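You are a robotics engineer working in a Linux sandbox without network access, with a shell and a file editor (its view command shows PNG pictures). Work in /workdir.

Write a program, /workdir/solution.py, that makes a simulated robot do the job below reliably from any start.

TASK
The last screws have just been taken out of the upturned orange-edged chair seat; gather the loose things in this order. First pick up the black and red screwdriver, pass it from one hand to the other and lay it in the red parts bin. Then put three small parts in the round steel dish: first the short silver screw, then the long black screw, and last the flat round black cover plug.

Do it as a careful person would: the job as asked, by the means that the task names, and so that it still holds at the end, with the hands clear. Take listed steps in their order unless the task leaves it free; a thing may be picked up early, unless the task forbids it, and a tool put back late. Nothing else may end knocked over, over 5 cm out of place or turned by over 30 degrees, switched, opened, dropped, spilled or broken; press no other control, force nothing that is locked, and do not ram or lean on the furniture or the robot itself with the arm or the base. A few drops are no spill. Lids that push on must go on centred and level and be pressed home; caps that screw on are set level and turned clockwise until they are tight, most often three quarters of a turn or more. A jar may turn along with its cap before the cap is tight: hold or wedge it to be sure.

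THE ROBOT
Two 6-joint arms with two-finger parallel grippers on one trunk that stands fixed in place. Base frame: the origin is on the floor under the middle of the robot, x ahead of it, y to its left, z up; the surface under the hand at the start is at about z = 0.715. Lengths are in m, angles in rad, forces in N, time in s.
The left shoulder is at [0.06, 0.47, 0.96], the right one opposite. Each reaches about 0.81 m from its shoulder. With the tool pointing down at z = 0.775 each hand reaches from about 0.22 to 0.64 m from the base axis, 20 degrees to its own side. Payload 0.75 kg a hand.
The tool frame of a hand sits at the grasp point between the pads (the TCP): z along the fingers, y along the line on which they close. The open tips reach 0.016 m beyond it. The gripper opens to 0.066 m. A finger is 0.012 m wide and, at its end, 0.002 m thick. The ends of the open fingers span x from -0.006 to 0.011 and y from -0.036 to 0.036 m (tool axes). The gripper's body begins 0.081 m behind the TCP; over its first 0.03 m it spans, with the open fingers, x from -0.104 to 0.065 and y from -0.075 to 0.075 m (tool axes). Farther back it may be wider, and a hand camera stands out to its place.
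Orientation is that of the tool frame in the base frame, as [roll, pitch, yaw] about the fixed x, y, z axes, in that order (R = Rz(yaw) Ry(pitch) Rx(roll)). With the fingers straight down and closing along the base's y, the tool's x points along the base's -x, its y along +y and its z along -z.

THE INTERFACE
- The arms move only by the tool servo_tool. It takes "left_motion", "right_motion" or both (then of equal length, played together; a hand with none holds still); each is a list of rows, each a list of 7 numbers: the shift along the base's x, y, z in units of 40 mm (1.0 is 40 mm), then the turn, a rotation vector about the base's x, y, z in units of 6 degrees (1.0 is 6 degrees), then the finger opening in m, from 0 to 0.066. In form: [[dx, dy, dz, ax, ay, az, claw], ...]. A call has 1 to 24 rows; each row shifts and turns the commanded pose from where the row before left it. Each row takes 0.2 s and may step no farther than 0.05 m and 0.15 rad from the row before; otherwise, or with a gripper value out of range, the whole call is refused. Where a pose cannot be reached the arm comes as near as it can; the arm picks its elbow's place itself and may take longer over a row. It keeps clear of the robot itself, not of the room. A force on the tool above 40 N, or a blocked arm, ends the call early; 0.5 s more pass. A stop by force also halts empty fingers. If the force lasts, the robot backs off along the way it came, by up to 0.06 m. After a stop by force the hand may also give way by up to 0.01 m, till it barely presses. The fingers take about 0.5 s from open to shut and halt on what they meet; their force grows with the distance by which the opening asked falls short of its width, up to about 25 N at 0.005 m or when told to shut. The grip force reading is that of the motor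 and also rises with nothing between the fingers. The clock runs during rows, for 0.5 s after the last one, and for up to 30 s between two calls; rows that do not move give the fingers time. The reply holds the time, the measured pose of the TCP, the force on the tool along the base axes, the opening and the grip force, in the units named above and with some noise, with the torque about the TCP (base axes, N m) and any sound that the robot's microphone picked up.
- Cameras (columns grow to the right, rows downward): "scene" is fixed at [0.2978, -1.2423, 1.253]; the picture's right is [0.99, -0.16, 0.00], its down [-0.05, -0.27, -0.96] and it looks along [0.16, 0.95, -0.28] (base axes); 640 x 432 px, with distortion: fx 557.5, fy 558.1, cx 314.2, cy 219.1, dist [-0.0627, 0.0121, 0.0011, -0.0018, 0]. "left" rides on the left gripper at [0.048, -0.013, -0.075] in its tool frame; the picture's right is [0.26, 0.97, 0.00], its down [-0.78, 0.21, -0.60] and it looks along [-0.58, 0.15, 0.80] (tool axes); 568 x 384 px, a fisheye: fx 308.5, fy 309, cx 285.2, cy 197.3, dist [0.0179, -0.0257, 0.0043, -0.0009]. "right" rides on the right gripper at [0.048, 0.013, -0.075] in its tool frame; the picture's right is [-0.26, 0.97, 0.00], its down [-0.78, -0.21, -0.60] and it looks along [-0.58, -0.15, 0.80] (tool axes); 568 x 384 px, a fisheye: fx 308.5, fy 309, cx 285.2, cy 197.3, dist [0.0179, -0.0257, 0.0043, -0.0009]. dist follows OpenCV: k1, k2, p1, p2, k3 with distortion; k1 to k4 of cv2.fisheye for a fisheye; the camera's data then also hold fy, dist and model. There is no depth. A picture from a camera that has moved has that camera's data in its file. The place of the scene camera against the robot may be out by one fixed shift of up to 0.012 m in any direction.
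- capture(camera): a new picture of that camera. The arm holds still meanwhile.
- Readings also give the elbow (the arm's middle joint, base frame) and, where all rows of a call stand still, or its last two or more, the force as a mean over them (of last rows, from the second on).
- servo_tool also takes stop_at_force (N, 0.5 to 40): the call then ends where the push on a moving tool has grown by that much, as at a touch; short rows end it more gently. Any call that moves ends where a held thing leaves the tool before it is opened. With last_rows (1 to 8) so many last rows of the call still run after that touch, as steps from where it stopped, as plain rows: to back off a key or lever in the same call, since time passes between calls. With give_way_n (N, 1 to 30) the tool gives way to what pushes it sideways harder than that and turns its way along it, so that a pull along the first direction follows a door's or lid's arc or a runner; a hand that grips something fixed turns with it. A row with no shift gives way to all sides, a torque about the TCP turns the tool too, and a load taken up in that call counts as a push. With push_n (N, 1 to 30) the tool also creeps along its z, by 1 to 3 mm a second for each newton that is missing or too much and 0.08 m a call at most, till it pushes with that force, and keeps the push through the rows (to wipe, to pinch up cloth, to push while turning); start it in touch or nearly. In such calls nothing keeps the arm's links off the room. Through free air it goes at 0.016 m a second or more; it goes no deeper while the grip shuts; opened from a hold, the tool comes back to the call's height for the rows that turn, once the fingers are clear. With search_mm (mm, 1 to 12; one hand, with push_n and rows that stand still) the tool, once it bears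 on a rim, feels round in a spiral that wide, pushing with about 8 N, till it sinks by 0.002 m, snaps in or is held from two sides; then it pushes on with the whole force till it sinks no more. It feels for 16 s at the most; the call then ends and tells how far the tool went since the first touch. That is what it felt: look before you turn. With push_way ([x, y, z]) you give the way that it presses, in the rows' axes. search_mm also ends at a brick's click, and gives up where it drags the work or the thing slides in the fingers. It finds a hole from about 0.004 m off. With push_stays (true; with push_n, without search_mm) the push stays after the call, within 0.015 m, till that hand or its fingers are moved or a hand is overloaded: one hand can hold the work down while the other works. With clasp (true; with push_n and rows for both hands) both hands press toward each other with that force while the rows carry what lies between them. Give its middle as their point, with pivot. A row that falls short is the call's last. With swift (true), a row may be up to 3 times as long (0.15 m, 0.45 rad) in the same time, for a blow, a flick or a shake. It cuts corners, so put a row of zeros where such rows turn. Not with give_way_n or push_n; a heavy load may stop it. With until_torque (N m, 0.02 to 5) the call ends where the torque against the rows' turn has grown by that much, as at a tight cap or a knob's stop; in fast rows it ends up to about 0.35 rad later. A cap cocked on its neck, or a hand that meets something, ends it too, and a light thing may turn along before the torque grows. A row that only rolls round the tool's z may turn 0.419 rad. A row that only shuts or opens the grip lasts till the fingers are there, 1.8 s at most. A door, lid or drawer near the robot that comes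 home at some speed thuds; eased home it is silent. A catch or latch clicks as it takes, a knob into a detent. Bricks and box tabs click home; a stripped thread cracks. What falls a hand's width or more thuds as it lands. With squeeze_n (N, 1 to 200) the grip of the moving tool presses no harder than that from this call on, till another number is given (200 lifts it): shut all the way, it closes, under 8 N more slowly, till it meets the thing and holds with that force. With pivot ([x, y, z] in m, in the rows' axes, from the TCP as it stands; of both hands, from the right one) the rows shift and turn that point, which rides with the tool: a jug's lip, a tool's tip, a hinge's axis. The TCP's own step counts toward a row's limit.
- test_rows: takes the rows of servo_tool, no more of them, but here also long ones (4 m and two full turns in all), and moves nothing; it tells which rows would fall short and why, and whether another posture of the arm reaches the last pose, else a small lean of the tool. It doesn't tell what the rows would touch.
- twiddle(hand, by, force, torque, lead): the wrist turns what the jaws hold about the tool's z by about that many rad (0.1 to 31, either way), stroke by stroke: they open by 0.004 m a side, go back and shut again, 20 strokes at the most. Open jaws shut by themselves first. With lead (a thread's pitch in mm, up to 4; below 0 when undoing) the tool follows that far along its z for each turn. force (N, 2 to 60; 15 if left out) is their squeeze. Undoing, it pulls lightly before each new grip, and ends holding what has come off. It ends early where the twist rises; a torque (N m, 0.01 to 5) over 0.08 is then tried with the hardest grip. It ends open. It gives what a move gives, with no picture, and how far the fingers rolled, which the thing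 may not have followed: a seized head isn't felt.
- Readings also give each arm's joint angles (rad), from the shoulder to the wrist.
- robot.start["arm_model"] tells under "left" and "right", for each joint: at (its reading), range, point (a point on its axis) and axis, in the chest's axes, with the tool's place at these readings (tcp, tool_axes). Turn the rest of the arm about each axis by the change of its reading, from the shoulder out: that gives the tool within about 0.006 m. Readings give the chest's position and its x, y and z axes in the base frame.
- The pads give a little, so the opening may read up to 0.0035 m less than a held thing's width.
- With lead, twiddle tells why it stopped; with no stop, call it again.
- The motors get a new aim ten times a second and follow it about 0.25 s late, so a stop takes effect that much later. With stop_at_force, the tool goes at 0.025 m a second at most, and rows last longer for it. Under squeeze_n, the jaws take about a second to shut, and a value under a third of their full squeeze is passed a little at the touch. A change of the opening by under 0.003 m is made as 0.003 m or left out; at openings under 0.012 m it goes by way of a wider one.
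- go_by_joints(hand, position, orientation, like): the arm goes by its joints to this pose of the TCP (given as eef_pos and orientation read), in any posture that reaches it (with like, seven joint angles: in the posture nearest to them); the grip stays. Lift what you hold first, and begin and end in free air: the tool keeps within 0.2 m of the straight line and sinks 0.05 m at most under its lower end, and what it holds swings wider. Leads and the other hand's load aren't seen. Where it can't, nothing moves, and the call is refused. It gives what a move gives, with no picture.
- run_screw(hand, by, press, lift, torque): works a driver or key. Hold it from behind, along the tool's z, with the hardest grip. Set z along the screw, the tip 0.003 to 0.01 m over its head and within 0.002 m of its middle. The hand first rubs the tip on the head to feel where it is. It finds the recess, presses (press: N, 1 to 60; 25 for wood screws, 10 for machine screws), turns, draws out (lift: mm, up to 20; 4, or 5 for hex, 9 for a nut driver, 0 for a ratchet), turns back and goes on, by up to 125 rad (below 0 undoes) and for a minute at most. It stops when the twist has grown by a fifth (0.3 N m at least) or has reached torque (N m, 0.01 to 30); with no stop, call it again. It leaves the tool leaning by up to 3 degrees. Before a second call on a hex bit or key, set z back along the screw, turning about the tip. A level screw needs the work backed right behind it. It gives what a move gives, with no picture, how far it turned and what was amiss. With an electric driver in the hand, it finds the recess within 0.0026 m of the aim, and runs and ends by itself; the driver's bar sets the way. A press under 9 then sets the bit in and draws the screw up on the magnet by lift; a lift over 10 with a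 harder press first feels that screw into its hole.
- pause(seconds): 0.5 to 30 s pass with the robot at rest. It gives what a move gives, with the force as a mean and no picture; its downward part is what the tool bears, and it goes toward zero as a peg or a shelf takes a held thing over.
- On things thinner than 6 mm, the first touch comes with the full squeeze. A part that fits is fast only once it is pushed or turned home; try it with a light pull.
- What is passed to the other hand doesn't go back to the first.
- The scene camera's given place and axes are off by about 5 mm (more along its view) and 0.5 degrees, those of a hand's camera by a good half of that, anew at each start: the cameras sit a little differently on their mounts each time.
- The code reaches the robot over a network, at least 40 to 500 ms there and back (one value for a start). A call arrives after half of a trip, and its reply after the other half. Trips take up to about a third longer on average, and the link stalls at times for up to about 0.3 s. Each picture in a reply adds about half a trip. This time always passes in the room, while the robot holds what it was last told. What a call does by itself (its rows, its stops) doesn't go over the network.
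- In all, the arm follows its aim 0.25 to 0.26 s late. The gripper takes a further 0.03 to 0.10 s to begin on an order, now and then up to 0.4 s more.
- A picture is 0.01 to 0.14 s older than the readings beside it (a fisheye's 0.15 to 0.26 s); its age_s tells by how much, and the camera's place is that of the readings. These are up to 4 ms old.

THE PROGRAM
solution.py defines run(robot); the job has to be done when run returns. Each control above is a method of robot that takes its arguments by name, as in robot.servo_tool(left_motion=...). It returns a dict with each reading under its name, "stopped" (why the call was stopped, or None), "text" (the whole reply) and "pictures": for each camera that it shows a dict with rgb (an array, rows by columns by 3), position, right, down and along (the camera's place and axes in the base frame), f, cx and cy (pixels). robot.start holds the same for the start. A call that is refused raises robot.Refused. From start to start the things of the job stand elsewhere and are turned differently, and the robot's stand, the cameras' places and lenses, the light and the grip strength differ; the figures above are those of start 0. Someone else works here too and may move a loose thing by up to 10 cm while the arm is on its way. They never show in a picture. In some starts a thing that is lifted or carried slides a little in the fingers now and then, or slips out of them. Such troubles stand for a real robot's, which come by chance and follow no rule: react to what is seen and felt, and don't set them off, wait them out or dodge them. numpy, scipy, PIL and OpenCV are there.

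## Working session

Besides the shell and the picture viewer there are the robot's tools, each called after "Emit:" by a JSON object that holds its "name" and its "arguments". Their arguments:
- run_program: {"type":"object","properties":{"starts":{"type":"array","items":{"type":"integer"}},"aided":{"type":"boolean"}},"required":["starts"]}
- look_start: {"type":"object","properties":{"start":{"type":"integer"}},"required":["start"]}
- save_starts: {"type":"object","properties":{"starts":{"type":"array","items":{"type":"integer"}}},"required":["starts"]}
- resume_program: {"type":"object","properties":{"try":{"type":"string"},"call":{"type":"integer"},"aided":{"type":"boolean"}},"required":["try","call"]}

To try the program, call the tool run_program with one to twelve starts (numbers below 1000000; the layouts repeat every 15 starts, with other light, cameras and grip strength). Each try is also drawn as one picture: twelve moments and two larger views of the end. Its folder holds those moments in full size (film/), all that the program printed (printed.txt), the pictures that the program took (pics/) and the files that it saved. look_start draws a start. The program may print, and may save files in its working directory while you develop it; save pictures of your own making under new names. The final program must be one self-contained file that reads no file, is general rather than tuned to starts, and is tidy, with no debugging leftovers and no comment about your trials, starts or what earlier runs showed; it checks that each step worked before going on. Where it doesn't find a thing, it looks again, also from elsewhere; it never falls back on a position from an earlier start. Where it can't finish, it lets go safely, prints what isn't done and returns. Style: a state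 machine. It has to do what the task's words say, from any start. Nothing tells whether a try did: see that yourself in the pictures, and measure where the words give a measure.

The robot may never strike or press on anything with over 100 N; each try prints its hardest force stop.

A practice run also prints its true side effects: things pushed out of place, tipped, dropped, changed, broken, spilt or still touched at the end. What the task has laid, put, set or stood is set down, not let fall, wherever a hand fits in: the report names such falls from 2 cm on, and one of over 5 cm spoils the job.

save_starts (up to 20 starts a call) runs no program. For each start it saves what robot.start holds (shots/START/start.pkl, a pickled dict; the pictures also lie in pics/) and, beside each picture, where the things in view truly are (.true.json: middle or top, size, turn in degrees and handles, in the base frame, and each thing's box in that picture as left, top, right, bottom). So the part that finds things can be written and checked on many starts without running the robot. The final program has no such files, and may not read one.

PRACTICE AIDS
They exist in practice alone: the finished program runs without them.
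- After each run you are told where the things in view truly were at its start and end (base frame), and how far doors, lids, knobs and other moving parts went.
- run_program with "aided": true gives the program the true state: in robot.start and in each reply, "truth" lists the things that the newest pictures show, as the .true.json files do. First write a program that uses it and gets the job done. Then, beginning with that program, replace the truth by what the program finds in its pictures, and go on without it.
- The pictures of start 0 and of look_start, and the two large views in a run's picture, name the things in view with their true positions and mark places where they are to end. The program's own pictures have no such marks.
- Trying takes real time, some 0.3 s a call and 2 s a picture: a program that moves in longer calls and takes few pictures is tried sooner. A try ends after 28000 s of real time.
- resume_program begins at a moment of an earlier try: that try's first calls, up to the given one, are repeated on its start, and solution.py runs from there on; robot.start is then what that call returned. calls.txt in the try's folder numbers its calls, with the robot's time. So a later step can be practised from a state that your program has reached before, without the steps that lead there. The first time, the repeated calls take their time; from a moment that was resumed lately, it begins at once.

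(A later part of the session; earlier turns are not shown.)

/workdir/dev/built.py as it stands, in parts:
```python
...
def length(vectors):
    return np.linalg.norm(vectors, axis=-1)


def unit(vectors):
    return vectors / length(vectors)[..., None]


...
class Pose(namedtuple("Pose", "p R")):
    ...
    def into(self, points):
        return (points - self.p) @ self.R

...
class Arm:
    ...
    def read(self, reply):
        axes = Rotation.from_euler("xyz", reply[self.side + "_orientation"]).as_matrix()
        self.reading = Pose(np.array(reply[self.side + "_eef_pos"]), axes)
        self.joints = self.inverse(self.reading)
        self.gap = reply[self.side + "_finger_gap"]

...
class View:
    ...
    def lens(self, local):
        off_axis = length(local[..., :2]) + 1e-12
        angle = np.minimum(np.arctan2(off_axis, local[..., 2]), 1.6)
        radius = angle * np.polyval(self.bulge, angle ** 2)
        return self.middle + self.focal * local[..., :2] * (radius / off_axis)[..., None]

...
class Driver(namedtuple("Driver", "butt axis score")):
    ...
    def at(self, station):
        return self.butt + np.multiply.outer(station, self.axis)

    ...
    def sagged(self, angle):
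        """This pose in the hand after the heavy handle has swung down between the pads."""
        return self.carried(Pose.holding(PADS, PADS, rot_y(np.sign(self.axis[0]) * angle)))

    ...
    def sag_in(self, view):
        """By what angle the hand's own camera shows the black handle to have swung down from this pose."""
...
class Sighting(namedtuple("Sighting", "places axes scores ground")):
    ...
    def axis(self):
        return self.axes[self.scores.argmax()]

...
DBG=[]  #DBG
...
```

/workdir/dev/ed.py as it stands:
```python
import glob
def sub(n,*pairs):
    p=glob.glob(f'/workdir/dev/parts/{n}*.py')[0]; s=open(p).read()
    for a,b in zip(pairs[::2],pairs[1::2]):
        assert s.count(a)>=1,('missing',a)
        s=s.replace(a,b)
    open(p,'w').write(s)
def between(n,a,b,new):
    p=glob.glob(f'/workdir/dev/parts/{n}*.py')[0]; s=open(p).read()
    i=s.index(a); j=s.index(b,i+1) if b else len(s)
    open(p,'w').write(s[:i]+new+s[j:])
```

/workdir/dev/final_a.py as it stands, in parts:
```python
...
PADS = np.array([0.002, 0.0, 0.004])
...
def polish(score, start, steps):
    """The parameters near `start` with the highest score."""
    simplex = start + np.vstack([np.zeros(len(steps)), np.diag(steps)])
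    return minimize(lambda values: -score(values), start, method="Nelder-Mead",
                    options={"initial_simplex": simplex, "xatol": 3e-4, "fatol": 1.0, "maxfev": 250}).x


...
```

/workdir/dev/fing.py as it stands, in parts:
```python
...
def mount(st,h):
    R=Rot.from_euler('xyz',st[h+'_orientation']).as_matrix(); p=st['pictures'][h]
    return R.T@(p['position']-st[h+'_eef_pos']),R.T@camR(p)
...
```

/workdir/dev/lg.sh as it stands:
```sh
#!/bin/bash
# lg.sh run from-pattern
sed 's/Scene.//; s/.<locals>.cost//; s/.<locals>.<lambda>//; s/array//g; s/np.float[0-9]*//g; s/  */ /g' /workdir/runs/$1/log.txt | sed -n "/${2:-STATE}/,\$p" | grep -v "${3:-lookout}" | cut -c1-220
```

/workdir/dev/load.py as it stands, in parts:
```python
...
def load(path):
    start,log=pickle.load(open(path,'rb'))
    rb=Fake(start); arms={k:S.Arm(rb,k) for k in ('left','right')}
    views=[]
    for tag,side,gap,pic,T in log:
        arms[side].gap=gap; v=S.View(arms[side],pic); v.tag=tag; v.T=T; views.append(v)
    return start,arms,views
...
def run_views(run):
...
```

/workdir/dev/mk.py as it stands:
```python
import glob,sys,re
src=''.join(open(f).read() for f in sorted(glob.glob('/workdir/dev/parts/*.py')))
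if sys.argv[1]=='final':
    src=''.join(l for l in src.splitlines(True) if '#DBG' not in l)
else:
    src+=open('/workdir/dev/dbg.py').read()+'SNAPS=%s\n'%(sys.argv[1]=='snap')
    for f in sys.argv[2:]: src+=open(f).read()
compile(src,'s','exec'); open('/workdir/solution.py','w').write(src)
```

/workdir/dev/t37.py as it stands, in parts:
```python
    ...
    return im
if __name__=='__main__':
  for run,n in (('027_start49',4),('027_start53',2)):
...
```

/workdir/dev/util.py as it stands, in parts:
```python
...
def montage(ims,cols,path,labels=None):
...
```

View /workdir/runs/048_start118/film.png

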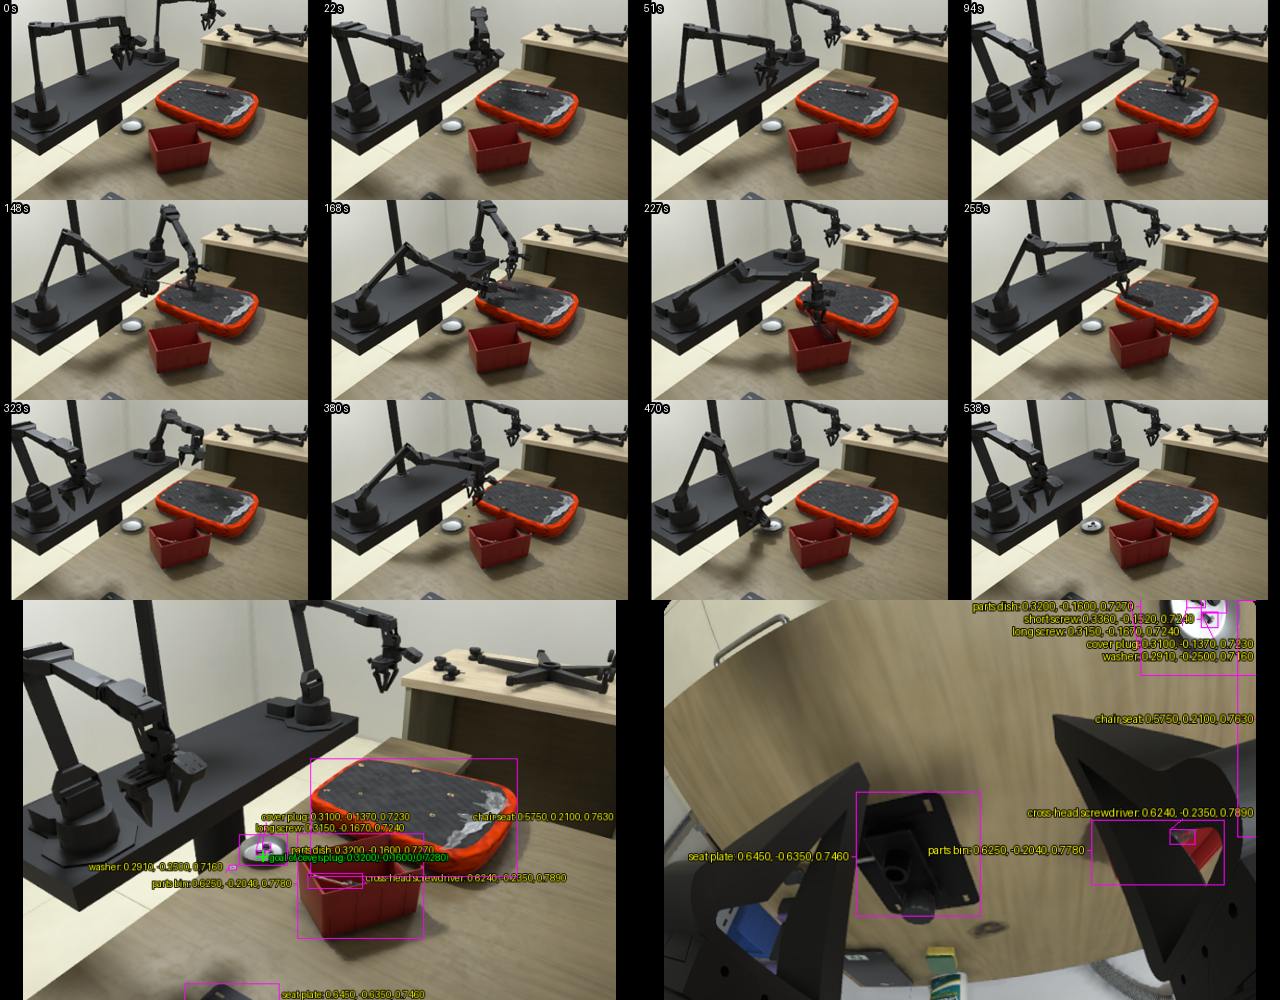

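```bash
cd /workdir && sed -n 40,85p runs/048_start118/calls.txt | tr '\n' ';'; echo; ls runs/048_start118/pics | grep png | tr '\n' ' '; cat dev/pics.py
```

```text
40 148.7 s capture;41 152.9 s servo_tool;42 155.3 s servo_tool;43 157.5 s servo_tool;44 161.3 s servo_tool;45 164.8 s servo_tool;46 167.5 s servo_tool;47 167.9 s capture;48 172.5 s servo_tool;49 178.2 s servo_tool;50 180.0 s servo_tool;51 180.4 s capture;52 214.3 s servo_tool;53 214.8 s capture;54 215.4 s capture;55 221.8 s servo_tool;56 227.2 s servo_tool;57 227.7 s capture;58 233.2 s servo_tool;59 237.3 s servo_tool;60 239.5 s servo_tool;61 240.9 s pause;62 241.5 s capture;63 246.6 s servo_tool;64 247.0 s capture;65 250.3 s servo_tool;66 250.8 s capture;67 255.3 s servo_tool;68 255.8 s capture;69 289.9 s servo_tool;70 290.3 s capture;71 291.0 s capture;72 293.9 s servo_tool;73 294.5 s capture;74 298.3 s servo_tool;75 301.0 s servo_tool;76 303.3 s servo_tool;77 305.8 s servo_tool;78 309.0 s servo_tool;79 313.1 s servo_tool;80 313.5 s capture;81 318.7 s servo_tool;82 322.6 s servo_tool;83 323.0 s capture;84 326.3 s servo_tool;85 326.7 s capture;
000_left.png 000_right.png 000_scene.png 004_right.png 006_left.png 009_left.png 011_left.png 014_left.png 017_left.png 021_right.png 023_right.png 026_right.png 028_right.png 031_right.png 035_left.png 038_left.png 054_right.png 063_scene.png 068_right.png 071_scene.png 072_right.png 076_right.png 082_scene.png 084_right.png 086_right.png 089_right.png 092_scene.png 093_right.png 095_right.png 103_right.png 107_left.png 109_left.png 111_left.png 119_left.png 129_right.png 132_right.png 134_right.png 142_right.png 150_right.png 152_right.png 154_right.png 156_right.png 165_right.png 174_right.png 176_right.png 178_right.png 181_right.png 188_right.png 196_right.png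 import sys,glob; sys.path.insert(0,'/workdir/dev')
from util import *
ims=[];lab=[]
for a in sys.argv[1:]:
    d,sl=a.split('@'); fs=sorted(glob.glob(f'/workdir/runs/{d}/pics/*.png'))
    for q in sl.split(','):
        for f in (eval(f'fs[{q}]') if ':' in q else [fs[int(q)]]): ims.append(np.array(Image.open(f).convert('RGB').resize((426,288)))); lab.append(d+' '+str(fs.index(f))+' '+f.split('/')[-1])
montage(ims,4,'/workdir/dev/m.png',lab)
```

```bash
cd /workdir/dev && md5sum ../solution.py && python pics.py 048_start118@17:29
```

```text
6cf5ccef7b7fa623f7165d7e731e6d90  ../solution.py
```

View /workdir/dev/m.png

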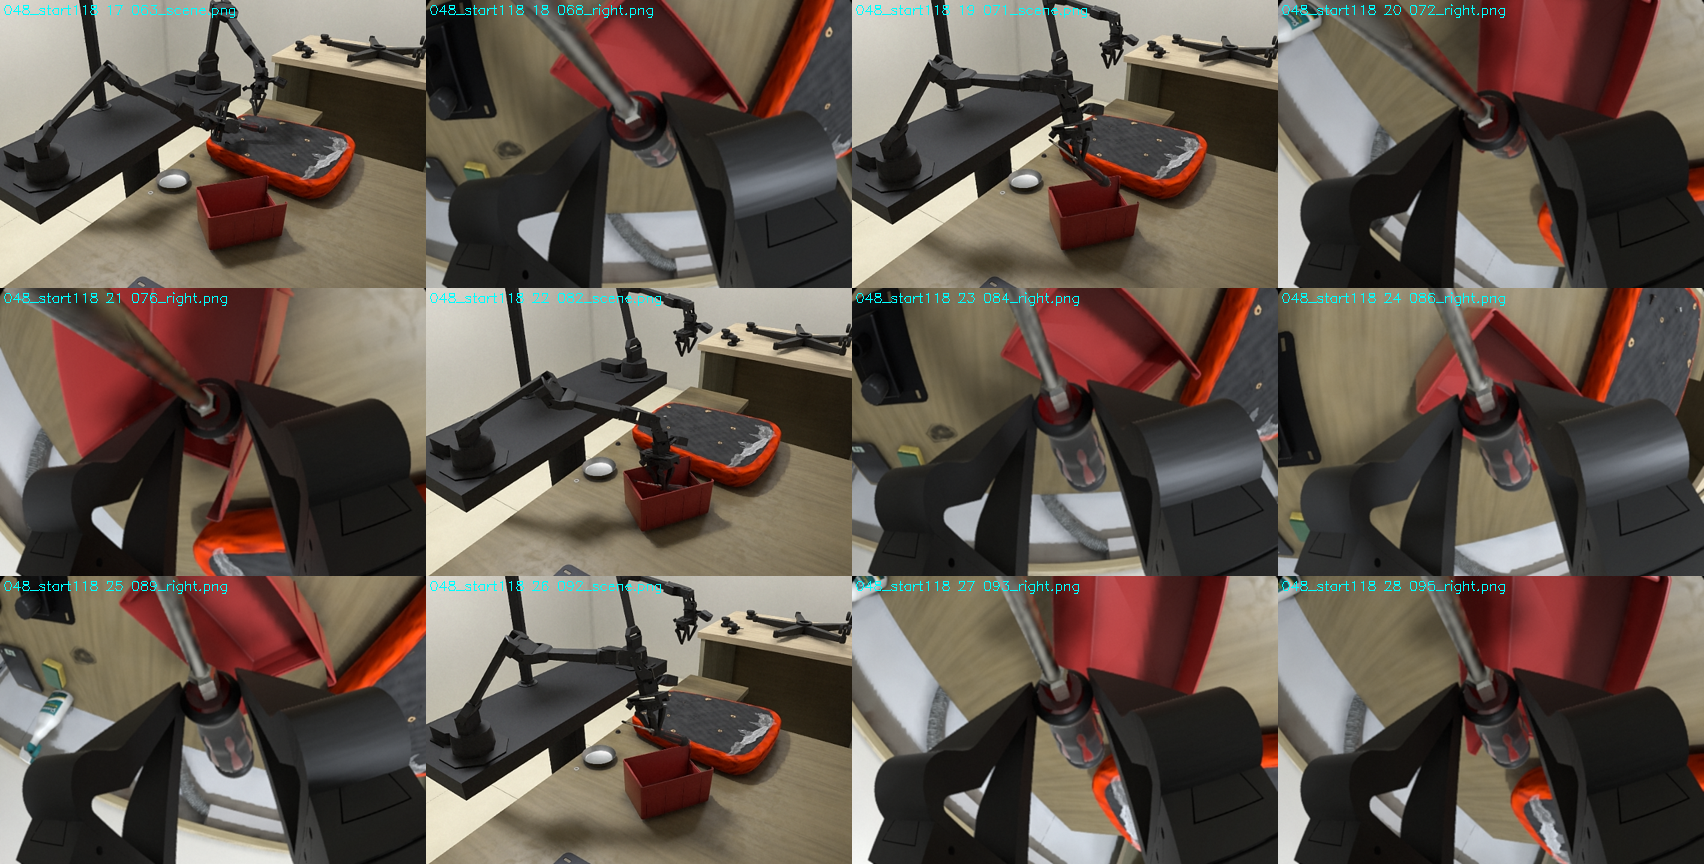

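```bash
cd /workdir/dev && sed -n '/^class Driver/,/def sightings/p' parts/40_things.py && python mk.py snap
```

```text
class Driver(namedtuple("Driver", "butt axis score")):
    name = "screwdriver"
    LENGTH, BELLY, NECK, BALANCE, BUTT_HEIGHT, DIP = 0.234, 0.045, 0.122, 0.08, 0.017, 0.06
    STATIONS = np.array([0.016, 0.036, 0.056, 0.076, 0.096, 0.118, 0.136, 0.15, 0.165, 0.18, 0.195, 0.213, 0.231])
    RADII = np.array([0.0165, 0.0155, 0.0155, 0.014, 0.012, 0.012, 0.005, *[0.003] * 6])

    def at(self, station):
        return self.butt + np.multiply.outer(station, self.axis)

    @property
    def place(self):
        return self.at(self.LENGTH / 2)

    def carried(self, pose):
        return self._replace(butt=pose.out(self.butt), axis=pose.R @ self.axis)

    def spheres(self):
        return np.c_[self.at(self.STATIONS), self.RADII]

    def distance(self, points):
        return (cdist(points, self.at(self.STATIONS)) - self.RADII).min(1)

    @classmethod
    def lying(cls, x, y, heading, ground):
        """At rest, with the middle of its red inlays at x, y."""
        axis = (rot_z(heading) @ rot_y(cls.DIP))[:, 0]
        return cls(at_height([x, y] - 0.067 * axis[:2], ground + cls.BUTT_HEIGHT), axis, 0.0)

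    @staticmethod
    def evidence(view):
        light, red, yellow = tints(view.rgb, 0.8)
        return np.clip((red - 1.5 * np.maximum(yellow, 0) - 0.1) / 0.3, 0, 1), light - 2 * yellow, view.clear()

    def likeness(self, view, evidence):
        """How well the red inlays and the bright shaft show where this pose puts them, each up to 1."""
        redness, shine, clear = evidence
        across = unit(np.cross(self.axis, view.camera.p - self.butt))
        facing = np.cross(across, self.axis)

        def probe(image, stations, sideways, lift):
            pixels = view.project(self.at(stations)[:, None] + np.outer(sideways, across) + np.outer(lift, facing))
            return sample(image, pixels), sample(clear, pixels)

        def red_in(stations, sideways, lift=0.0):
            values, seen = probe(redness, stations, sideways, lift)
            return (values * seen).sum() / (seen.sum() + 0.1 * seen.size)

        sine, cosine = np.sin(np.linspace(-1.1, 1.1, 13)), np.cos(np.linspace(-1.1, 1.1, 13))
        inlays = (2.0 * red_in(np.linspace(0.034, 0.100, 24), 0.014 * sine, 0.014 * cosine)
                  - red_in(np.r_[0.018:0.031:5j, 0.104:0.118:5j], 0.012 * sine, 0.012 * cosine)
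                  - 2.0 * red_in(np.linspace(0.02, 0.12, 20), [-0.023, -0.018, 0.018, 0.023])
                  + 0.2 * red_in(np.linspace(0.1255, 0.1285, 3), 0.008 * sine, 0.008 * cosine))
        values, seen = probe(shine, np.linspace(0.131, 0.219, 30), [-0.008, -0.001, 0.001, 0.008], 0.0)
        ridge = np.tanh((values[:, 1:3].mean(1) - values[:, [0, 3]].max(1)) / 0.5)
        seen = seen.all(1)
        return np.array([inlays, np.maximum(ridge, -0.1) @ seen / (seen.sum() + 5)])

    def seen_again(self, view, normal):
        """The pose near this one that the view shows, or None; along `normal` it is the least in doubt."""
        across = unit(np.cross(self.axis, view.camera.p - self.butt))
        evidence, sideways = self.evidence(view), unit(across - 0.8 * (across @ normal) * normal)

        def moved(along, aside, angle):
            axis = unit(self.axis + angle * sideways)
            return Driver(self.at(0.1 + along) + aside * sideways - 0.1 * axis, axis, 0.0)

        def score(values):
            return moved(*values).likeness(view, evidence).sum() - length(values * np.array([1, 1, 0.1]))

        guesses = sorted(itertools.product(np.linspace(-0.024, 0.024, 5), np.linspace(-0.032, 0.032, 17),
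                                           np.linspace(-0.4, 0.4, 17)), key=score)
        best = max((polish(score, np.array(guess), (0.004, 0.002, 0.02)) for guess in guesses[-3:]), key=score)
        LOG('seen_again',best*1000,moved(*best).likeness(view, evidence))  #DBG
        return moved(*best) if (moved(*best).likeness(view, evidence) > [0.1, 0.35]).all() else None

    def between_fingers(self, pose):
        """This pose in the frame of a hand whose fingers have drawn it to their middle."""
        held = self.carried(pose.inverse())
        return Driver(held.butt * [1, 0, 1], unit(held.axis * [1, 0, 1]), 0.0)

    def sagged(self, angle):
        """This pose in the hand after the heavy handle has swung down between the pads."""
        return self.carried(Pose.holding(PADS, PADS, rot_y(np.sign(self.axis[0]) * angle)))

    def swept(self):
        """Balls that cover it in the hand, however far its butt may swing down."""
        return np.vstack([self.sagged(angle).spheres()[0] for angle in (1.4, 1.05, 0.7, 0.35)] + [self.spheres()])

    def sag_in(self, view):
        """By what angle the hand's own camera shows the black handle to have swung down from this pose."""
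        light, red, yellow = tints(view.rgb)
        black = morph((red < 0.6) & (light < np.log(np.where(yellow < 0.2, 140, 90))), cv2.MORPH_CLOSE, 4)
        evidence = (black - 0.5) * view.clear(of_load=False)
        stations = np.linspace(self.STATIONS[0], self.NECK - 0.004, 24)

        def score(values):
            angle, askew, slide = values
            points = self.sagged(angle).at(stations + slide) + np.outer(stations - self.NECK, [0, askew, 0])
            local = view.arm.mount.into(points)
            radii = view.focal[0] * np.interp(stations, self.STATIONS, self.RADII) / length(local)
            mask = np.zeros(black.shape, np.uint8)
            for (column, row), radius in zip(16 * view.lens(local), 16 * radii):
                cv2.circle(mask, (int(column), int(row)), int(radius), 1, -1, shift=4)
            return evidence[mask > 0].sum() - 100 * abs(angle) - 2e4 * abs(slide)

        guess = max(itertools.product(np.arange(0, 1.2, 0.05), np.linspace(-0.09, 0.09, 7), [0.0]), key=score)
        DBG.append((evidence,polish(score, np.array(guess), (0.05, 0.02, 0.002)),[round(max(score((a,k,0)) for k in np.linspace(-.09,.09,7))) for a in np.arange(-0.2,1,0.1)]))  #DBG
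        LOG('sag',DBG[-1][1])  #DBG
        return max(polish(score, np.array(guess), (0.05, 0.02, 0.002))[0], 0.0)

    @classmethod
    def sightings(cls, view, seat):
```

Emit:
{"name": "run_program", "arguments": {"starts": [118], "aided": true}}

```text
start 118: the program ran to its end; ended at 482 s after 167 calls; force stops 0; side effects: none; picture: runs/049_start118/film.png
truly, at the start (base frame, m): cross-head screwdriver middle [0.557, 0.268, 0.808], turned -172.0 degrees; parts bin middle [0.639, -0.237, 0.777], turned 139.0 degrees; short screw middle [0.391, 0.2, 0.802], turned -90.0 degrees; parts dish middle [0.32, -0.159, 0.727], turned 67.0 degrees; long screw middle [0.41, 0.08, 0.8], turned -90.0 degrees; cover plug middle [0.268, 0.033, 0.719], turned -166.0 degrees; front left wheel pair middle [0.4, 0.918, 0.964], turned to 0.0 degrees (shut 0.0, open 360.0); castor middle [0.423, 0.934, 0.965], turned -70.0 degrees; castor middle [0.343, 1.025, 0.965], turned -120.0 degrees; front right wheel pair middle [0.316, 1.032, 0.964], turned to 0.0 degrees (shut 0.0, open 360.0); washer middle [0.291, -0.25, 0.716], turned -90.0 degrees; front right castor hole middle [0.637, 0.903, 0.981], turned to 0.0 degrees (shut 0.0, open 360.0)
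truly, at the end (base frame, m): cross-head screwdriver middle [0.638, -0.272, 0.79], turned -133.0 degrees; parts bin middle [0.64, -0.236, 0.778], turned 138.0 degrees; short screw middle [0.338, -0.172, 0.724], turned -60.0 degrees; parts dish middle [0.318, -0.162, 0.727], turned 69.0 degrees; long screw middle [0.332, -0.139, 0.724], turned -36.0 degrees; cover plug middle [0.299, -0.167, 0.723], turned -178.0 degrees; washer middle [0.291, -0.25, 0.716], turned -90.0 degrees; chair seat middle [0.575, 0.21, 0.763], turned -90.0 degrees; seat plate middle [0.645, -0.635, 0.746], turned -90.0 degrees
truly, parts that move: front left wheel pair turns from 0 (shut) to 360 (open) degrees: 0 at the start, 0 to 0 on the way, 0 at the end; front right wheel pair turns from 0 (shut) to 360 (open) degrees: 0 at the start, 0 to 0 on the way, 0 at the end; front right castor hole turns from 0 (shut) to 360 (open) degrees: 0 at the start, 0 to 0 on the way, 0 at the end; front left plate hole slides from 0 (shut) to 0 (open) mm: -0 at the start, -0.1 to -0 on the way, -0.1 at the end; front right plate hole slides from 0 (shut) to 0 (open) mm: -0 at the start, -0.1 to -0 on the way, -0.1 at the end; front left armrest hole slides from 0 (shut) to 0 (open) mm: -0 at the start, -0.1 to -0 on the way, -0.1 at the end; back right armrest hole slides from 0 (shut) to 0 (open) mm: -0 at the start, -0.1 to -0 on the way, -0.1 at the end; front right armrest hole slides from 0 (shut) to 0 (open) mm: -0 at the start, -0.2 to -0 on the way, -0.2 at the end
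All put away.
```

```bash
cd /workdir/dev && python mk.py final && md5sum ../solution.py; ls ../runs | tail -1; ./lg.sh $(ls ../runs | tail -1) "SNAP pre-take" "lookout" | sed '/STATE find_part/,$d'
```

```text
6cf5ccef7b7fa623f7165d7e731e6d90  ../solution.py
049_start118
[44 157] SNAP pre-take tcp [0.5158 0.1259 0.8731] gap 0.0318 true [([0.441, 0.115, 0.87], -174.0, 68, [0.847, 0.894])] believed (([0.443 , 0.11 , 0.8721]), -172, 1)
[45 161] F right [ -9.3 -17.8 2.3] cmd-read [3.3 0.7 3.9] tip [436.6 118.9 865.6] gap 25.2 q [ 1.04 0.84 1.1 -0.56 0.48 1.7 ]
[45 161] gap right 0.0252
[46 165] F left [0.5 0.3 3. ] cmd-read [ 2.5 -0.5 3.2] tip [515.9 113.1 863.1] gap 65.7 q [ 0.39 0.64 1.76 1.82 0.81 -0.76]
[47 168] F left [15.2 -6.2 -8.9] cmd-read [ 3.2 1. 15.4] tip [496.4 175.3 884.8] gap 65.7 q [ 0.26 0.51 1.93 1.74 0.91 -0.77]
[48 168] SNAP taken tcp [0.4301 0.11 0.8772] gap 0.0252 true [([0.441, 0.116, 0.867], -174.0, 69, [0.84, 0.894])] believed (([0.4354, 0.1129, 0.8739]), -173, 1)
[48 168] STATE lay_driver
[49 168] bin change 0
[50 174] F left [13.9 -0.3 0.8] cmd-read [-2. 1.7 0.2] tip [340. 469.4 989.9] gap 65.7 q [-0. -0.26 2.03 0.01 1.32 0.03]
[51 180] F right [-5.1 -0.9 -6.4] cmd-read [ 0.1 -0.6 12. ] tip [ 558.7 -275. 993.4] gap 25.2 q [0.34 0.57 0.91 0.07 1.56 0.12]
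[52 181] F right [-4.8 -1.6 -5.8] cmd-read [ 0. -0.5 11.7] tip [ 558.8 -275.1 993.7] gap 25.2 q [0.34 0.57 0.91 0.07 1.56 0.12]
[53 181] bin agree ((0.998), (4.75))
[53 181] bin (([ 0.6447, -0.2324, 0.715 ]), 139, 9)
[53 181] cheapest plan_laying 0.02 [1.073 0.018 0.156 0.041 0.02 0. 0.497] 5292
[54 210] F right [-4.7 -3.7 0. ] cmd-read [ 1.2 0.4 -0.7] tip [ 618.2 -278.9 969.6] gap 25.2 q [ 0.41 0.63 0.94 -0.27 1.3 -0.65]
[55 210] bin change 0
[55 210] rest [ 0.6366 -0.264 0.7922] [-129.1484 34.8228]
[56 210] sag [1.2268 0.1187 0.003 ]
[57 218] F right [-11.3 -6.5 -0.5] cmd-read [0.7 0.1 1.8] tip [ 633.9 -218.8 950.6] gap 25.2 q [ 0.5 0.96 0.4 -0.29 1.55 -0.64]
[58 222] F right [-3.6 -2.4 1.8] cmd-read [1.9 1.3 3.2] tip [ 608.6 -193.4 894. ] gap 25.2 q [ 0.56 1.03 0.43 -0.3 1.58 -0.6 ]
[59 222] sag [ 0.286 -0.0518 0.0029]
[60 228] F right [12.6 6.4 1.3] cmd-read [4.3 0.4 9.9] tip [ 639.6 -224.8 832.2] gap 25.2 q [ 0.48 0.98 0.74 -0.28 1.22 -0.54]
[61 230] F right [29.2 15.4 -5.1] cmd-read [ 7.6 1.1 29.5] tip [ 641.4 -235.4 820.2] gap 25.2 q [ 0.46 0.97 0.81 -0.27 1.16 -0.54]
[61 230] arc err [0.5955 1.1041 2.9996] 48
[62 233] F right [25.9 13.4 -5.3] cmd-read [ 7.3 0.2 25.7] tip [ 641.3 -240.4 812.4] gap 25.2 q [ 0.45 0.95 0.86 -0.27 1.11 -0.54]
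[62 233] arc err [1.1497 2.2085 6.5924] 39
[63 236] F right [25.4 12.2 -3.8] cmd-read [ 6.9 0.3 23.2] tip [ 640.7 -251. 807.5] gap 25.2 q [ 0.43 0.93 0.93 -0.27 1.06 -0.54]
[63 236] arc err [1.6317 2.1247 8.6465] 28
[64 239] F right [3.2 2.7 5.9] cmd-read [ 2.6 -0.7 -2.1] tip [ 640.4 -267.6 797.6] gap 25.2 q [ 0.4 0.91 1.01 -0.28 1. -0.55]
[64 239] arc err [ 1.3395 1.098 12.1306] 12
[65 239] SNAP pre-release tcp [ 0.6356 -0.2628 0.8121] gap 0.0252 true [([0.639, -0.262, 0.8], -133.0, 123, [0.709, 0.89])] believed (([ 0.6388, -0.2619, 0.806 ]), -129, 35)
[66 242] F right [-12.5 -5. 2.2] cmd-read [4.3 0.6 1.6] tip [ 638.7 -269. 793.8] gap 41.2 q [ 0.4 0.91 1.01 -0.28 1. -0.54]
[67 245] F right [23. 11. -2.2] cmd-read [ 1.9 2.7 21.8] tip [ 608.6 -257.2 883.8] gap 41.2 q [ 0.45 0.7 1.1 -0.27 1.11 -0.53]
[67 245] STATE check_driver
[68 249] F right [ 4.3 2. -5.6] cmd-read [ 0.1 -1.8 24.2] tip [ 579. -270.3 955.2] gap 66.0 q [0.33 0.62 0.95 0.08 1.43 0.12]
[70 249] SNAP laid tcp [ 0.5792 -0.2707 0.9713] gap 0.066 true [([0.638, -0.272, 0.79], -133.0, 99, [0.712, 0.868])] believed (([ 0.5821, -0.2697, 0.9651]), -162, 29)
[70 249] bin agree ((0.995), (46.0))
[70 249] bin (([ 0.6439, -0.2346, 0.715 ]), 139, 10)
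[70 249] handle area 1694
```

```bash
cd /workdir/dev && grep -l sag_in t*.py; cat load.py | head -60; cat $(grep -l sag_in t*.py | tail -1); for f in ../runs/0[2-4]*/log.txt; do s=$(grep -h "\] sag" $f | sed 's/.*sag \[ *//; s/ .*//' | tr '\n' ' '); t=$(grep -h neck_grip $f | tail -1 | sed 's/.*\[ *//; s/ .*//'); [ -n "$s" ] && echo -n "$(basename $(dirname $f) | sed s/start//) t$t: $s| "; done
```

```text
t35.py
t46.py
import sys,glob,pickle,types,time
sys.path.insert(0,'/workdir/dev')
from util import montage
import numpy as np, cv2
np.set_printoptions(precision=4,suppress=True,linewidth=200)
def build(upto='99'):
    src=''.join(open(f).read() for f in sorted(glob.glob('/workdir/dev/parts/*.py')) if f.split('/')[-1][:2]<=upto)
    open('/workdir/dev/built.py','w').write(src)
    return src
build()
import built as S
class Fake:
    def __init__(s,start): s.start=start
def load(path):
    start,log=pickle.load(open(path,'rb'))
    rb=Fake(start); arms={k:S.Arm(rb,k) for k in ('left','right')}
    views=[]
    for tag,side,gap,pic,T in log:
        arms[side].gap=gap; v=S.View(arms[side],pic); v.tag=tag; v.T=T; views.append(v)
    return start,arms,views
def _run_views_noseat(run):
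    d=pickle.load(open(f'/workdir/runs/{run}/dump.pkl','rb')); rb=Fake(d['start']); arms={k:S.Arm(rb,k) for k in ('left','right')}
    for k,(e,m) in d['arms'].items(): arms[k].error=e; arms[k].mount=S.Pose(*m)
    views=[]
    for side,dd in d['views']:
        v=S.View.__new__(S.View); v.__dict__.update(dd); v.camera=S.Pose(*dd['camera']); v.arm=arms[side]; v.patterns={}; views.append(v)
    if int(run[:3])<=20:
        for a in arms.values():
            g=S.white_balance([v.rgb for v in views[:11] if v.arm is a])
            for v in views:
                if v.arm is a: v.rgb=S.recoloured(v.rgb,g)
    return arms,views,None
def run_views(run):
    arms,views,_=_run_views_noseat(run)
    from PIL import Image
    fs=[f for f in sorted(glob.glob(f'/workdir/runs/{run}/pics/*.png')) if 'scene' not in f][2:]
    fs=fs[len(fs)-len(views):]
    if [f.split('_')[-1][:-4] for f in fs]==[v.arm.side for v in views]:
        for v,f in zip(views,fs): v.raw=np.array(Image.open(f).convert('RGB'))
        for a in arms.values():
            P=[v.raw for v in views[:11] if v.arm is a]; a.gains=S.white_balance(P)*S.dimming(P)
        for v in views: v.rgb=S.recoloured(v.raw,v.arm.gains)
    else: print(run,'no raw')
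    return arms,views,S.Seat(views[:11])
from load import *
from built import *
import built,os
built.LOG=lambda *a:0
if not os.path.exists('sagviews.pkl'):
    out=[]
    for path in sorted(glob.glob('/workdir/runs/0[2-9]*_start*/dump.pkl')):
        run=path.split('/')[-2]
        if '] sag' not in open(path.replace('dump.pkl','log.txt')).read(): continue
        arms,views,seat=run_views(run)
        ks=[k for k,v in enumerate(views) if v.arm.side=='right' and len(v.load)>=13]
        for k in ks:
            if k+2 not in ks: views[k].arm.robot=None; out.append((run,k,views[k]))
    pickle.dump(out,open('sagviews.pkl','wb'))
out=pickle.load(open('sagviews.pkl','rb')); ims=[];lab=[]; res=[]
sel=eval(sys.argv[1]) if len(sys.argv)>1 else range(len(out))
for i in sel:
    run,k,v=out[i]; P=(out[i-i%2][2] if i<28 else v).load[-13:,:3]; ax=unit(P[-1]-P[0]); held=Driver(P[0]-0.016*ax,ax,0)
    a=held.sag_in(v); ev,(angle,askew,slide),curve=DBG[-1]
    st=np.linspace(0.016,0.118,24); local=v.arm.mount.into(held.sagged(angle).at(st+slide)+np.outer(st-0.122,[0,askew,0])); m=np.zeros(v.rgb.shape[:2],np.uint8)
    for (c,r),rad in zip(v.lens(local),v.focal[0]*np.interp(st,held.STATIONS,held.RADII)/length(local)): cv2.circle(m,(int(c),int(r)),int(rad),1,-1)
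    im=v.rgb.copy(); cv2.drawContours(im,cv2.findContours(m,0,1)[0],-1,(0,255,0),1); im=im[:,180:420]
    if len(sys.argv)>2: im=np.vstack([im,np.dstack([np.clip(ev+0.5,0,1)*255]*3).astype(np.uint8)[:,180:420]])
    ims.append(cv2.resize(im,None,fx=.55,fy=.55,interpolation=cv2.INTER_AREA)); lab.append('%d s%s %.2f'%(i,run[-2:],angle)); res.append('%d:%.2f'%(i,angle))
print(' '.join(res)); montage(ims,12,'m.png',lab)
024_42 t0.272: [47 [52 | 025_27 t0.178: [50 [55 | 027_45 t-0.042: [51 [57 | 027_46 t0.117: [50 [56 | 027_47 t0.493: [51 [56 | 027_48 t0.641: [62 [67 | 027_49 t0.037: [50 [56 [68 [74 [87 [92 [104 [110 | 027_50 t2.533: [51 [57 | 027_51 t0.69: [96 [101 | 027_52 t2.556: [51 [57 | 027_53 t0.098: [52 [56 [62 | 027_54 t0.168: [67 [73 | 027_55 t0.05: [49 [55 | 027_56 t0.178: [47 [53 | 028_49 t0.012: -0.0114 -0.0069 | 028_51 t-0.004: 0.0096 0.0652 | 029_47 t0.481: 0.0175 0.0123 | 029_48 t-0.033: 0.1005 0.1015 | 029_54 t0.19: 0.0333 0.2975 | 030_48 t-0.009: 0.1402 0.1472 | 030_52 t0.044: -0.0166 -0.0088 | 030_54 t0.196: -0.0098 -0.1824 | 030_55 t0.015: -0.005 0.003 | 031_57 t0.144: 0.125 0.1431 | 031_58 t0.69: 0.0772 0.0776 | 031_59 t3.142: -0.6362 -0.1226 | 031_60 t-0.111: -0.0113 -0.0167 | 031_61 t0.127: 0.8362 0.8485 0.7479 0.7978 | 031_62 t0.5: 0.0793 0.0802 | 031_63 t-0.001: 0.0862 0.0911 | 031_64 t0.032: -0.0352 -0.0347 | 031_65 t2.452: -0.1643 -0.1625 | 031_66 t0.023: -0.0186 -0.0134 | 031_67 t0.076: -0.0034 -0.0109 | 031_68 t0.075: 0.0653 0.0736 | 032_69 t0.196: -0.0303 0.0867 | 032_70 t0.005: 0.0814 0.0802 | 032_71 t0.196: -0.2522 -0.0032 | 032_72 t0.165: 0.072 0.0632 | 032_73 t0.649: 0.1598 0.1473 | 032_74 t3.154: -0.6743 -0.1598 | 032_75 t-0.113: -0.0503 -0.0449 | 032_76 t0.267: 0.0204 0.0219 | 032_77 t0.486: 0.0944 0.0989 | 032_78 t-0.073: 0.0729 0.0753 | 032_79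 t-0.012: -0.0098 -0.0087 | 032_91 t0.102: -0.0219 -0.0187 | 039_73 t0.697: 0.031 0.0264 | 039_80 t2.467: -0.1159 -0.0836 | 039_81 t2.443: -0.1765 -0.1831 | 039_82 t0.053: -0.0188 -0.017 | 039_83 t0.115: 0.2731 0.2748 | 039_84 t0.2: -0.0319 -0.2258 | 039_85 t0.003: 0.072 0.0716 | 039_86 t0.196: 0.2529 0.2504 | 040_100 t0.03: -0.0474 -0.0395 | 040_73 t0.697: 0.1109 0.107 | 040_84 t0.195: -0.0002 0.1543 | 040_87 t0.16: 0.1267 0.1339 | 040_88 t0.687: 0.0322 0.036 | 040_89 t3.125: -0.7705 -0.1236 | 040_90 t-0.12: -0.0522 -0.0548 | 040_99 t3.085: -0.0078 -0.0311 | 042_108 t0.044: -0.0338 -0.0214 | 042_111 t-0.019: 0.0188 0.0204 | 049_118 t0.694: 1.2268 0.286 | 
```

```bash
cd /workdir/dev && export OMP_NUM_THREADS=1 && cat > t61.py <<'E'
from load import *
from built import *
import built,os
built.LOG=lambda *a:0
if not os.path.exists('sagviews2.pkl'):
    out=[]
    for path in sorted(glob.glob('/workdir/runs/0[2-9]*_start*/dump.pkl')):
        run=path.split('/')[-2]
        if int(run[:3])<28 or '] sag' not in open(path.replace('dump.pkl','log.txt')).read(): continue
        arms,views,seat=run_views(run)
        ks=[k for k,v in enumerate(views) if v.arm.side=='right' and len(v.load)>=13]
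        for k in ks:
            views[k].arm.robot=None; out.append((run,k,views[k],k+2 not in ks))
    pickle.dump(out,open('sagviews2.pkl','wb'))
out=pickle.load(open('sagviews2.pkl','rb')); ims=[];lab=[]; res={}
def held_of(v):
    P=v.load[-13:,:3]; ax=unit(P[-1]-P[0]); return Driver(P[0]-0.016*ax,ax,0)
if __name__=='__main__':
  sel=eval(sys.argv[1]) if len(sys.argv)>1 else range(len(out))
  for i in sel:
    run,k,v,used=out[i]; held=held_of(v)
    a=held.sag_in(v); ev,(angle,askew,slide),curve=DBG[-1]
    st=np.r_[np.linspace(0.016,0.118,24),np.linspace(0.13,0.2,20)]; local=v.arm.mount.into(held.sagged(angle).at(st+slide)+np.outer(st-0.122,[0,askew,0])); m=np.zeros(v.rgb.shape[:2],np.uint8)
    for (c,r),rad in zip(v.lens(local),v.focal[0]*np.interp(st,held.STATIONS,held.RADII)/length(local)): cv2.circle(m,(int(c),int(r)),int(rad),1,-1)
    im=v.rgb.copy(); cv2.drawContours(im,cv2.findContours(m,0,1)[0],-1,(0,255,0),1); im=im[:300,130:400]
    if len(sys.argv)>2: im=np.vstack([im,np.dstack([np.clip(ev+0.5,0,1)*255]*3).astype(np.uint8)[:300,130:400]]); print(i,curve)
    ims.append(cv2.resize(im,None,fx=.6,fy=.6,interpolation=cv2.INTER_AREA)); lab.append('%d s%s %.2f'%(i,run[-3:],angle))
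    res.setdefault((run,'%.2f'%np.arctan2(-held.axis[2],held.axis[0])),[]).append((i,angle))
  for k,r in res.items():
    a=np.maximum([x[1] for x in r],0)
    if np.ptp(a)>0.1 or a.max()>0.3: print(*k,' '.join('%d:%.2f'%x for x in r))
  print(len(res),'runs',len(ims),'views')
  if len(ims)<40: montage(ims,9,'m.png',lab)
E
python t61.py
```

```text
029_start54 0.19 16:0.22 17:0.24 18:0.24 19:0.02 20:0.30
030_start48 -0.01 21:0.03 22:0.06 23:0.09 24:0.14 25:0.14
031_start57 0.14 41:-0.06 42:0.13 43:0.14
031_start61 0.15 56:0.48 57:0.35 58:0.57 59:0.61 60:0.61 61:0.63 62:0.75 63:0.64
039_start83 0.11 133:0.02 134:0.27 135:0.27
040_start84 0.20 154:0.09 155:-0.00 156:0.15
049_start118 0.69 178:0.19 179:1.23 180:0.29
53 runs 181 views
```

```bash
cd /workdir/dev && export OMP_NUM_THREADS=1 && python t61.py "[19,20,56,57,62,133,134,179,180]" 1
```

```text
19 [3760, 3986, 4242, 4107, 3617, 3122, 2589, 2044, 1518, 1086, 874, 812]
20 [1510, 1558, 1453, 1712, 2106, 2582, 2235, 1744, 1208, 782, 602, 612]
56 [953, 1508, 1982, 1926, 2008, 2371, 2680, 2743, 2210, 1684, 1198, 886]
57 [2242, 2711, 2618, 2570, 2691, 2780, 2750, 2652, 2112, 1586, 1102, 792]
62 [-4042, -3317, -2632, -2004, -1468, -985, -554, -234, 126, 354, 343, 67]
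133 [4868, 5096, 5618, 5272, 4812, 4328, 3743, 3164, 2622, 2156, 1854, 1708]
134 [1300, 1760, 2456, 3105, 3583, 3760, 3578, 3356, 2898, 2434, 2150, 2026]
179 [-306, 84, 528, 938, 1288, 1409, 1314, 1296, 1204, 1216, 1332, 1536]
180 [784, 984, 1353, 1722, 2024, 2159, 2091, 2022, 1561, 1047, 526, -25]
029_start54 0.19 19:0.02 20:0.30
031_start61 0.15 56:0.48 57:0.35 62:0.75
039_start83 0.11 133:0.02 134:0.27
049_start118 0.69 179:1.23 180:0.29
4 runs 9 views
```

View /workdir/dev/m.png

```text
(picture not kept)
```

```bash
cd /workdir/dev && export OMP_NUM_THREADS=1 && python - <<'E'
from ed import *
sub('40','''        guess = max(itertools.product(np.arange(0, 1.2, 0.05), np.linspace(-0.09, 0.09, 7), [0.0]), key=score)
''','''        # The shaft cannot swing past the camera.
        most = min(np.arccos(self.axis @ unit((view.arm.mount.p - PADS) * [1, 0, 1])), 1.2)
        guess = max(itertools.product(np.linspace(0, most, 24), np.linspace(-0.09, 0.09, 7), [0.0]), key=score)
''','''        return max(polish(score, np.array(guess), (0.05, 0.02, 0.002))[0], 0.0)
''','''        return np.clip(polish(score, np.array(guess), (0.05, 0.02, 0.002))[0], 0.0, most)
''')
E
python t61.py; python mk.py final; diff final_a.py ../solution.py; python mk.py log
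```

```text
029_start54 0.19 16:0.23 17:0.24 18:0.24 19:0.02 20:0.30
030_start48 -0.01 21:0.03 22:0.06 23:0.09 24:0.14 25:0.14
031_start57 0.14 41:-0.06 42:0.13 43:0.14
031_start61 0.15 56:0.47 57:0.33 58:0.57 59:0.61 60:0.62 61:0.63 62:0.75 63:0.64
039_start83 0.11 133:0.02 134:0.27 135:0.27
040_start84 0.20 154:0.09 155:-0.00 156:0.16
53 runs 181 views
907,908c907,910
<         guess = max(itertools.product(np.arange(0, 1.2, 0.05), np.linspace(-0.09, 0.09, 7), [0.0]), key=score)
<         return max(polish(score, np.array(guess), (0.05, 0.02, 0.002))[0], 0.0)
---
>         # The shaft cannot swing past the camera.
>         most = min(np.arccos(self.axis @ unit((view.arm.mount.p - PADS) * [1, 0, 1])), 1.2)
>         guess = max(itertools.product(np.linspace(0, most, 24), np.linspace(-0.09, 0.09, 7), [0.0]), key=score)
>         return np.clip(polish(score, np.array(guess), (0.05, 0.02, 0.002))[0], 0.0, most)
```

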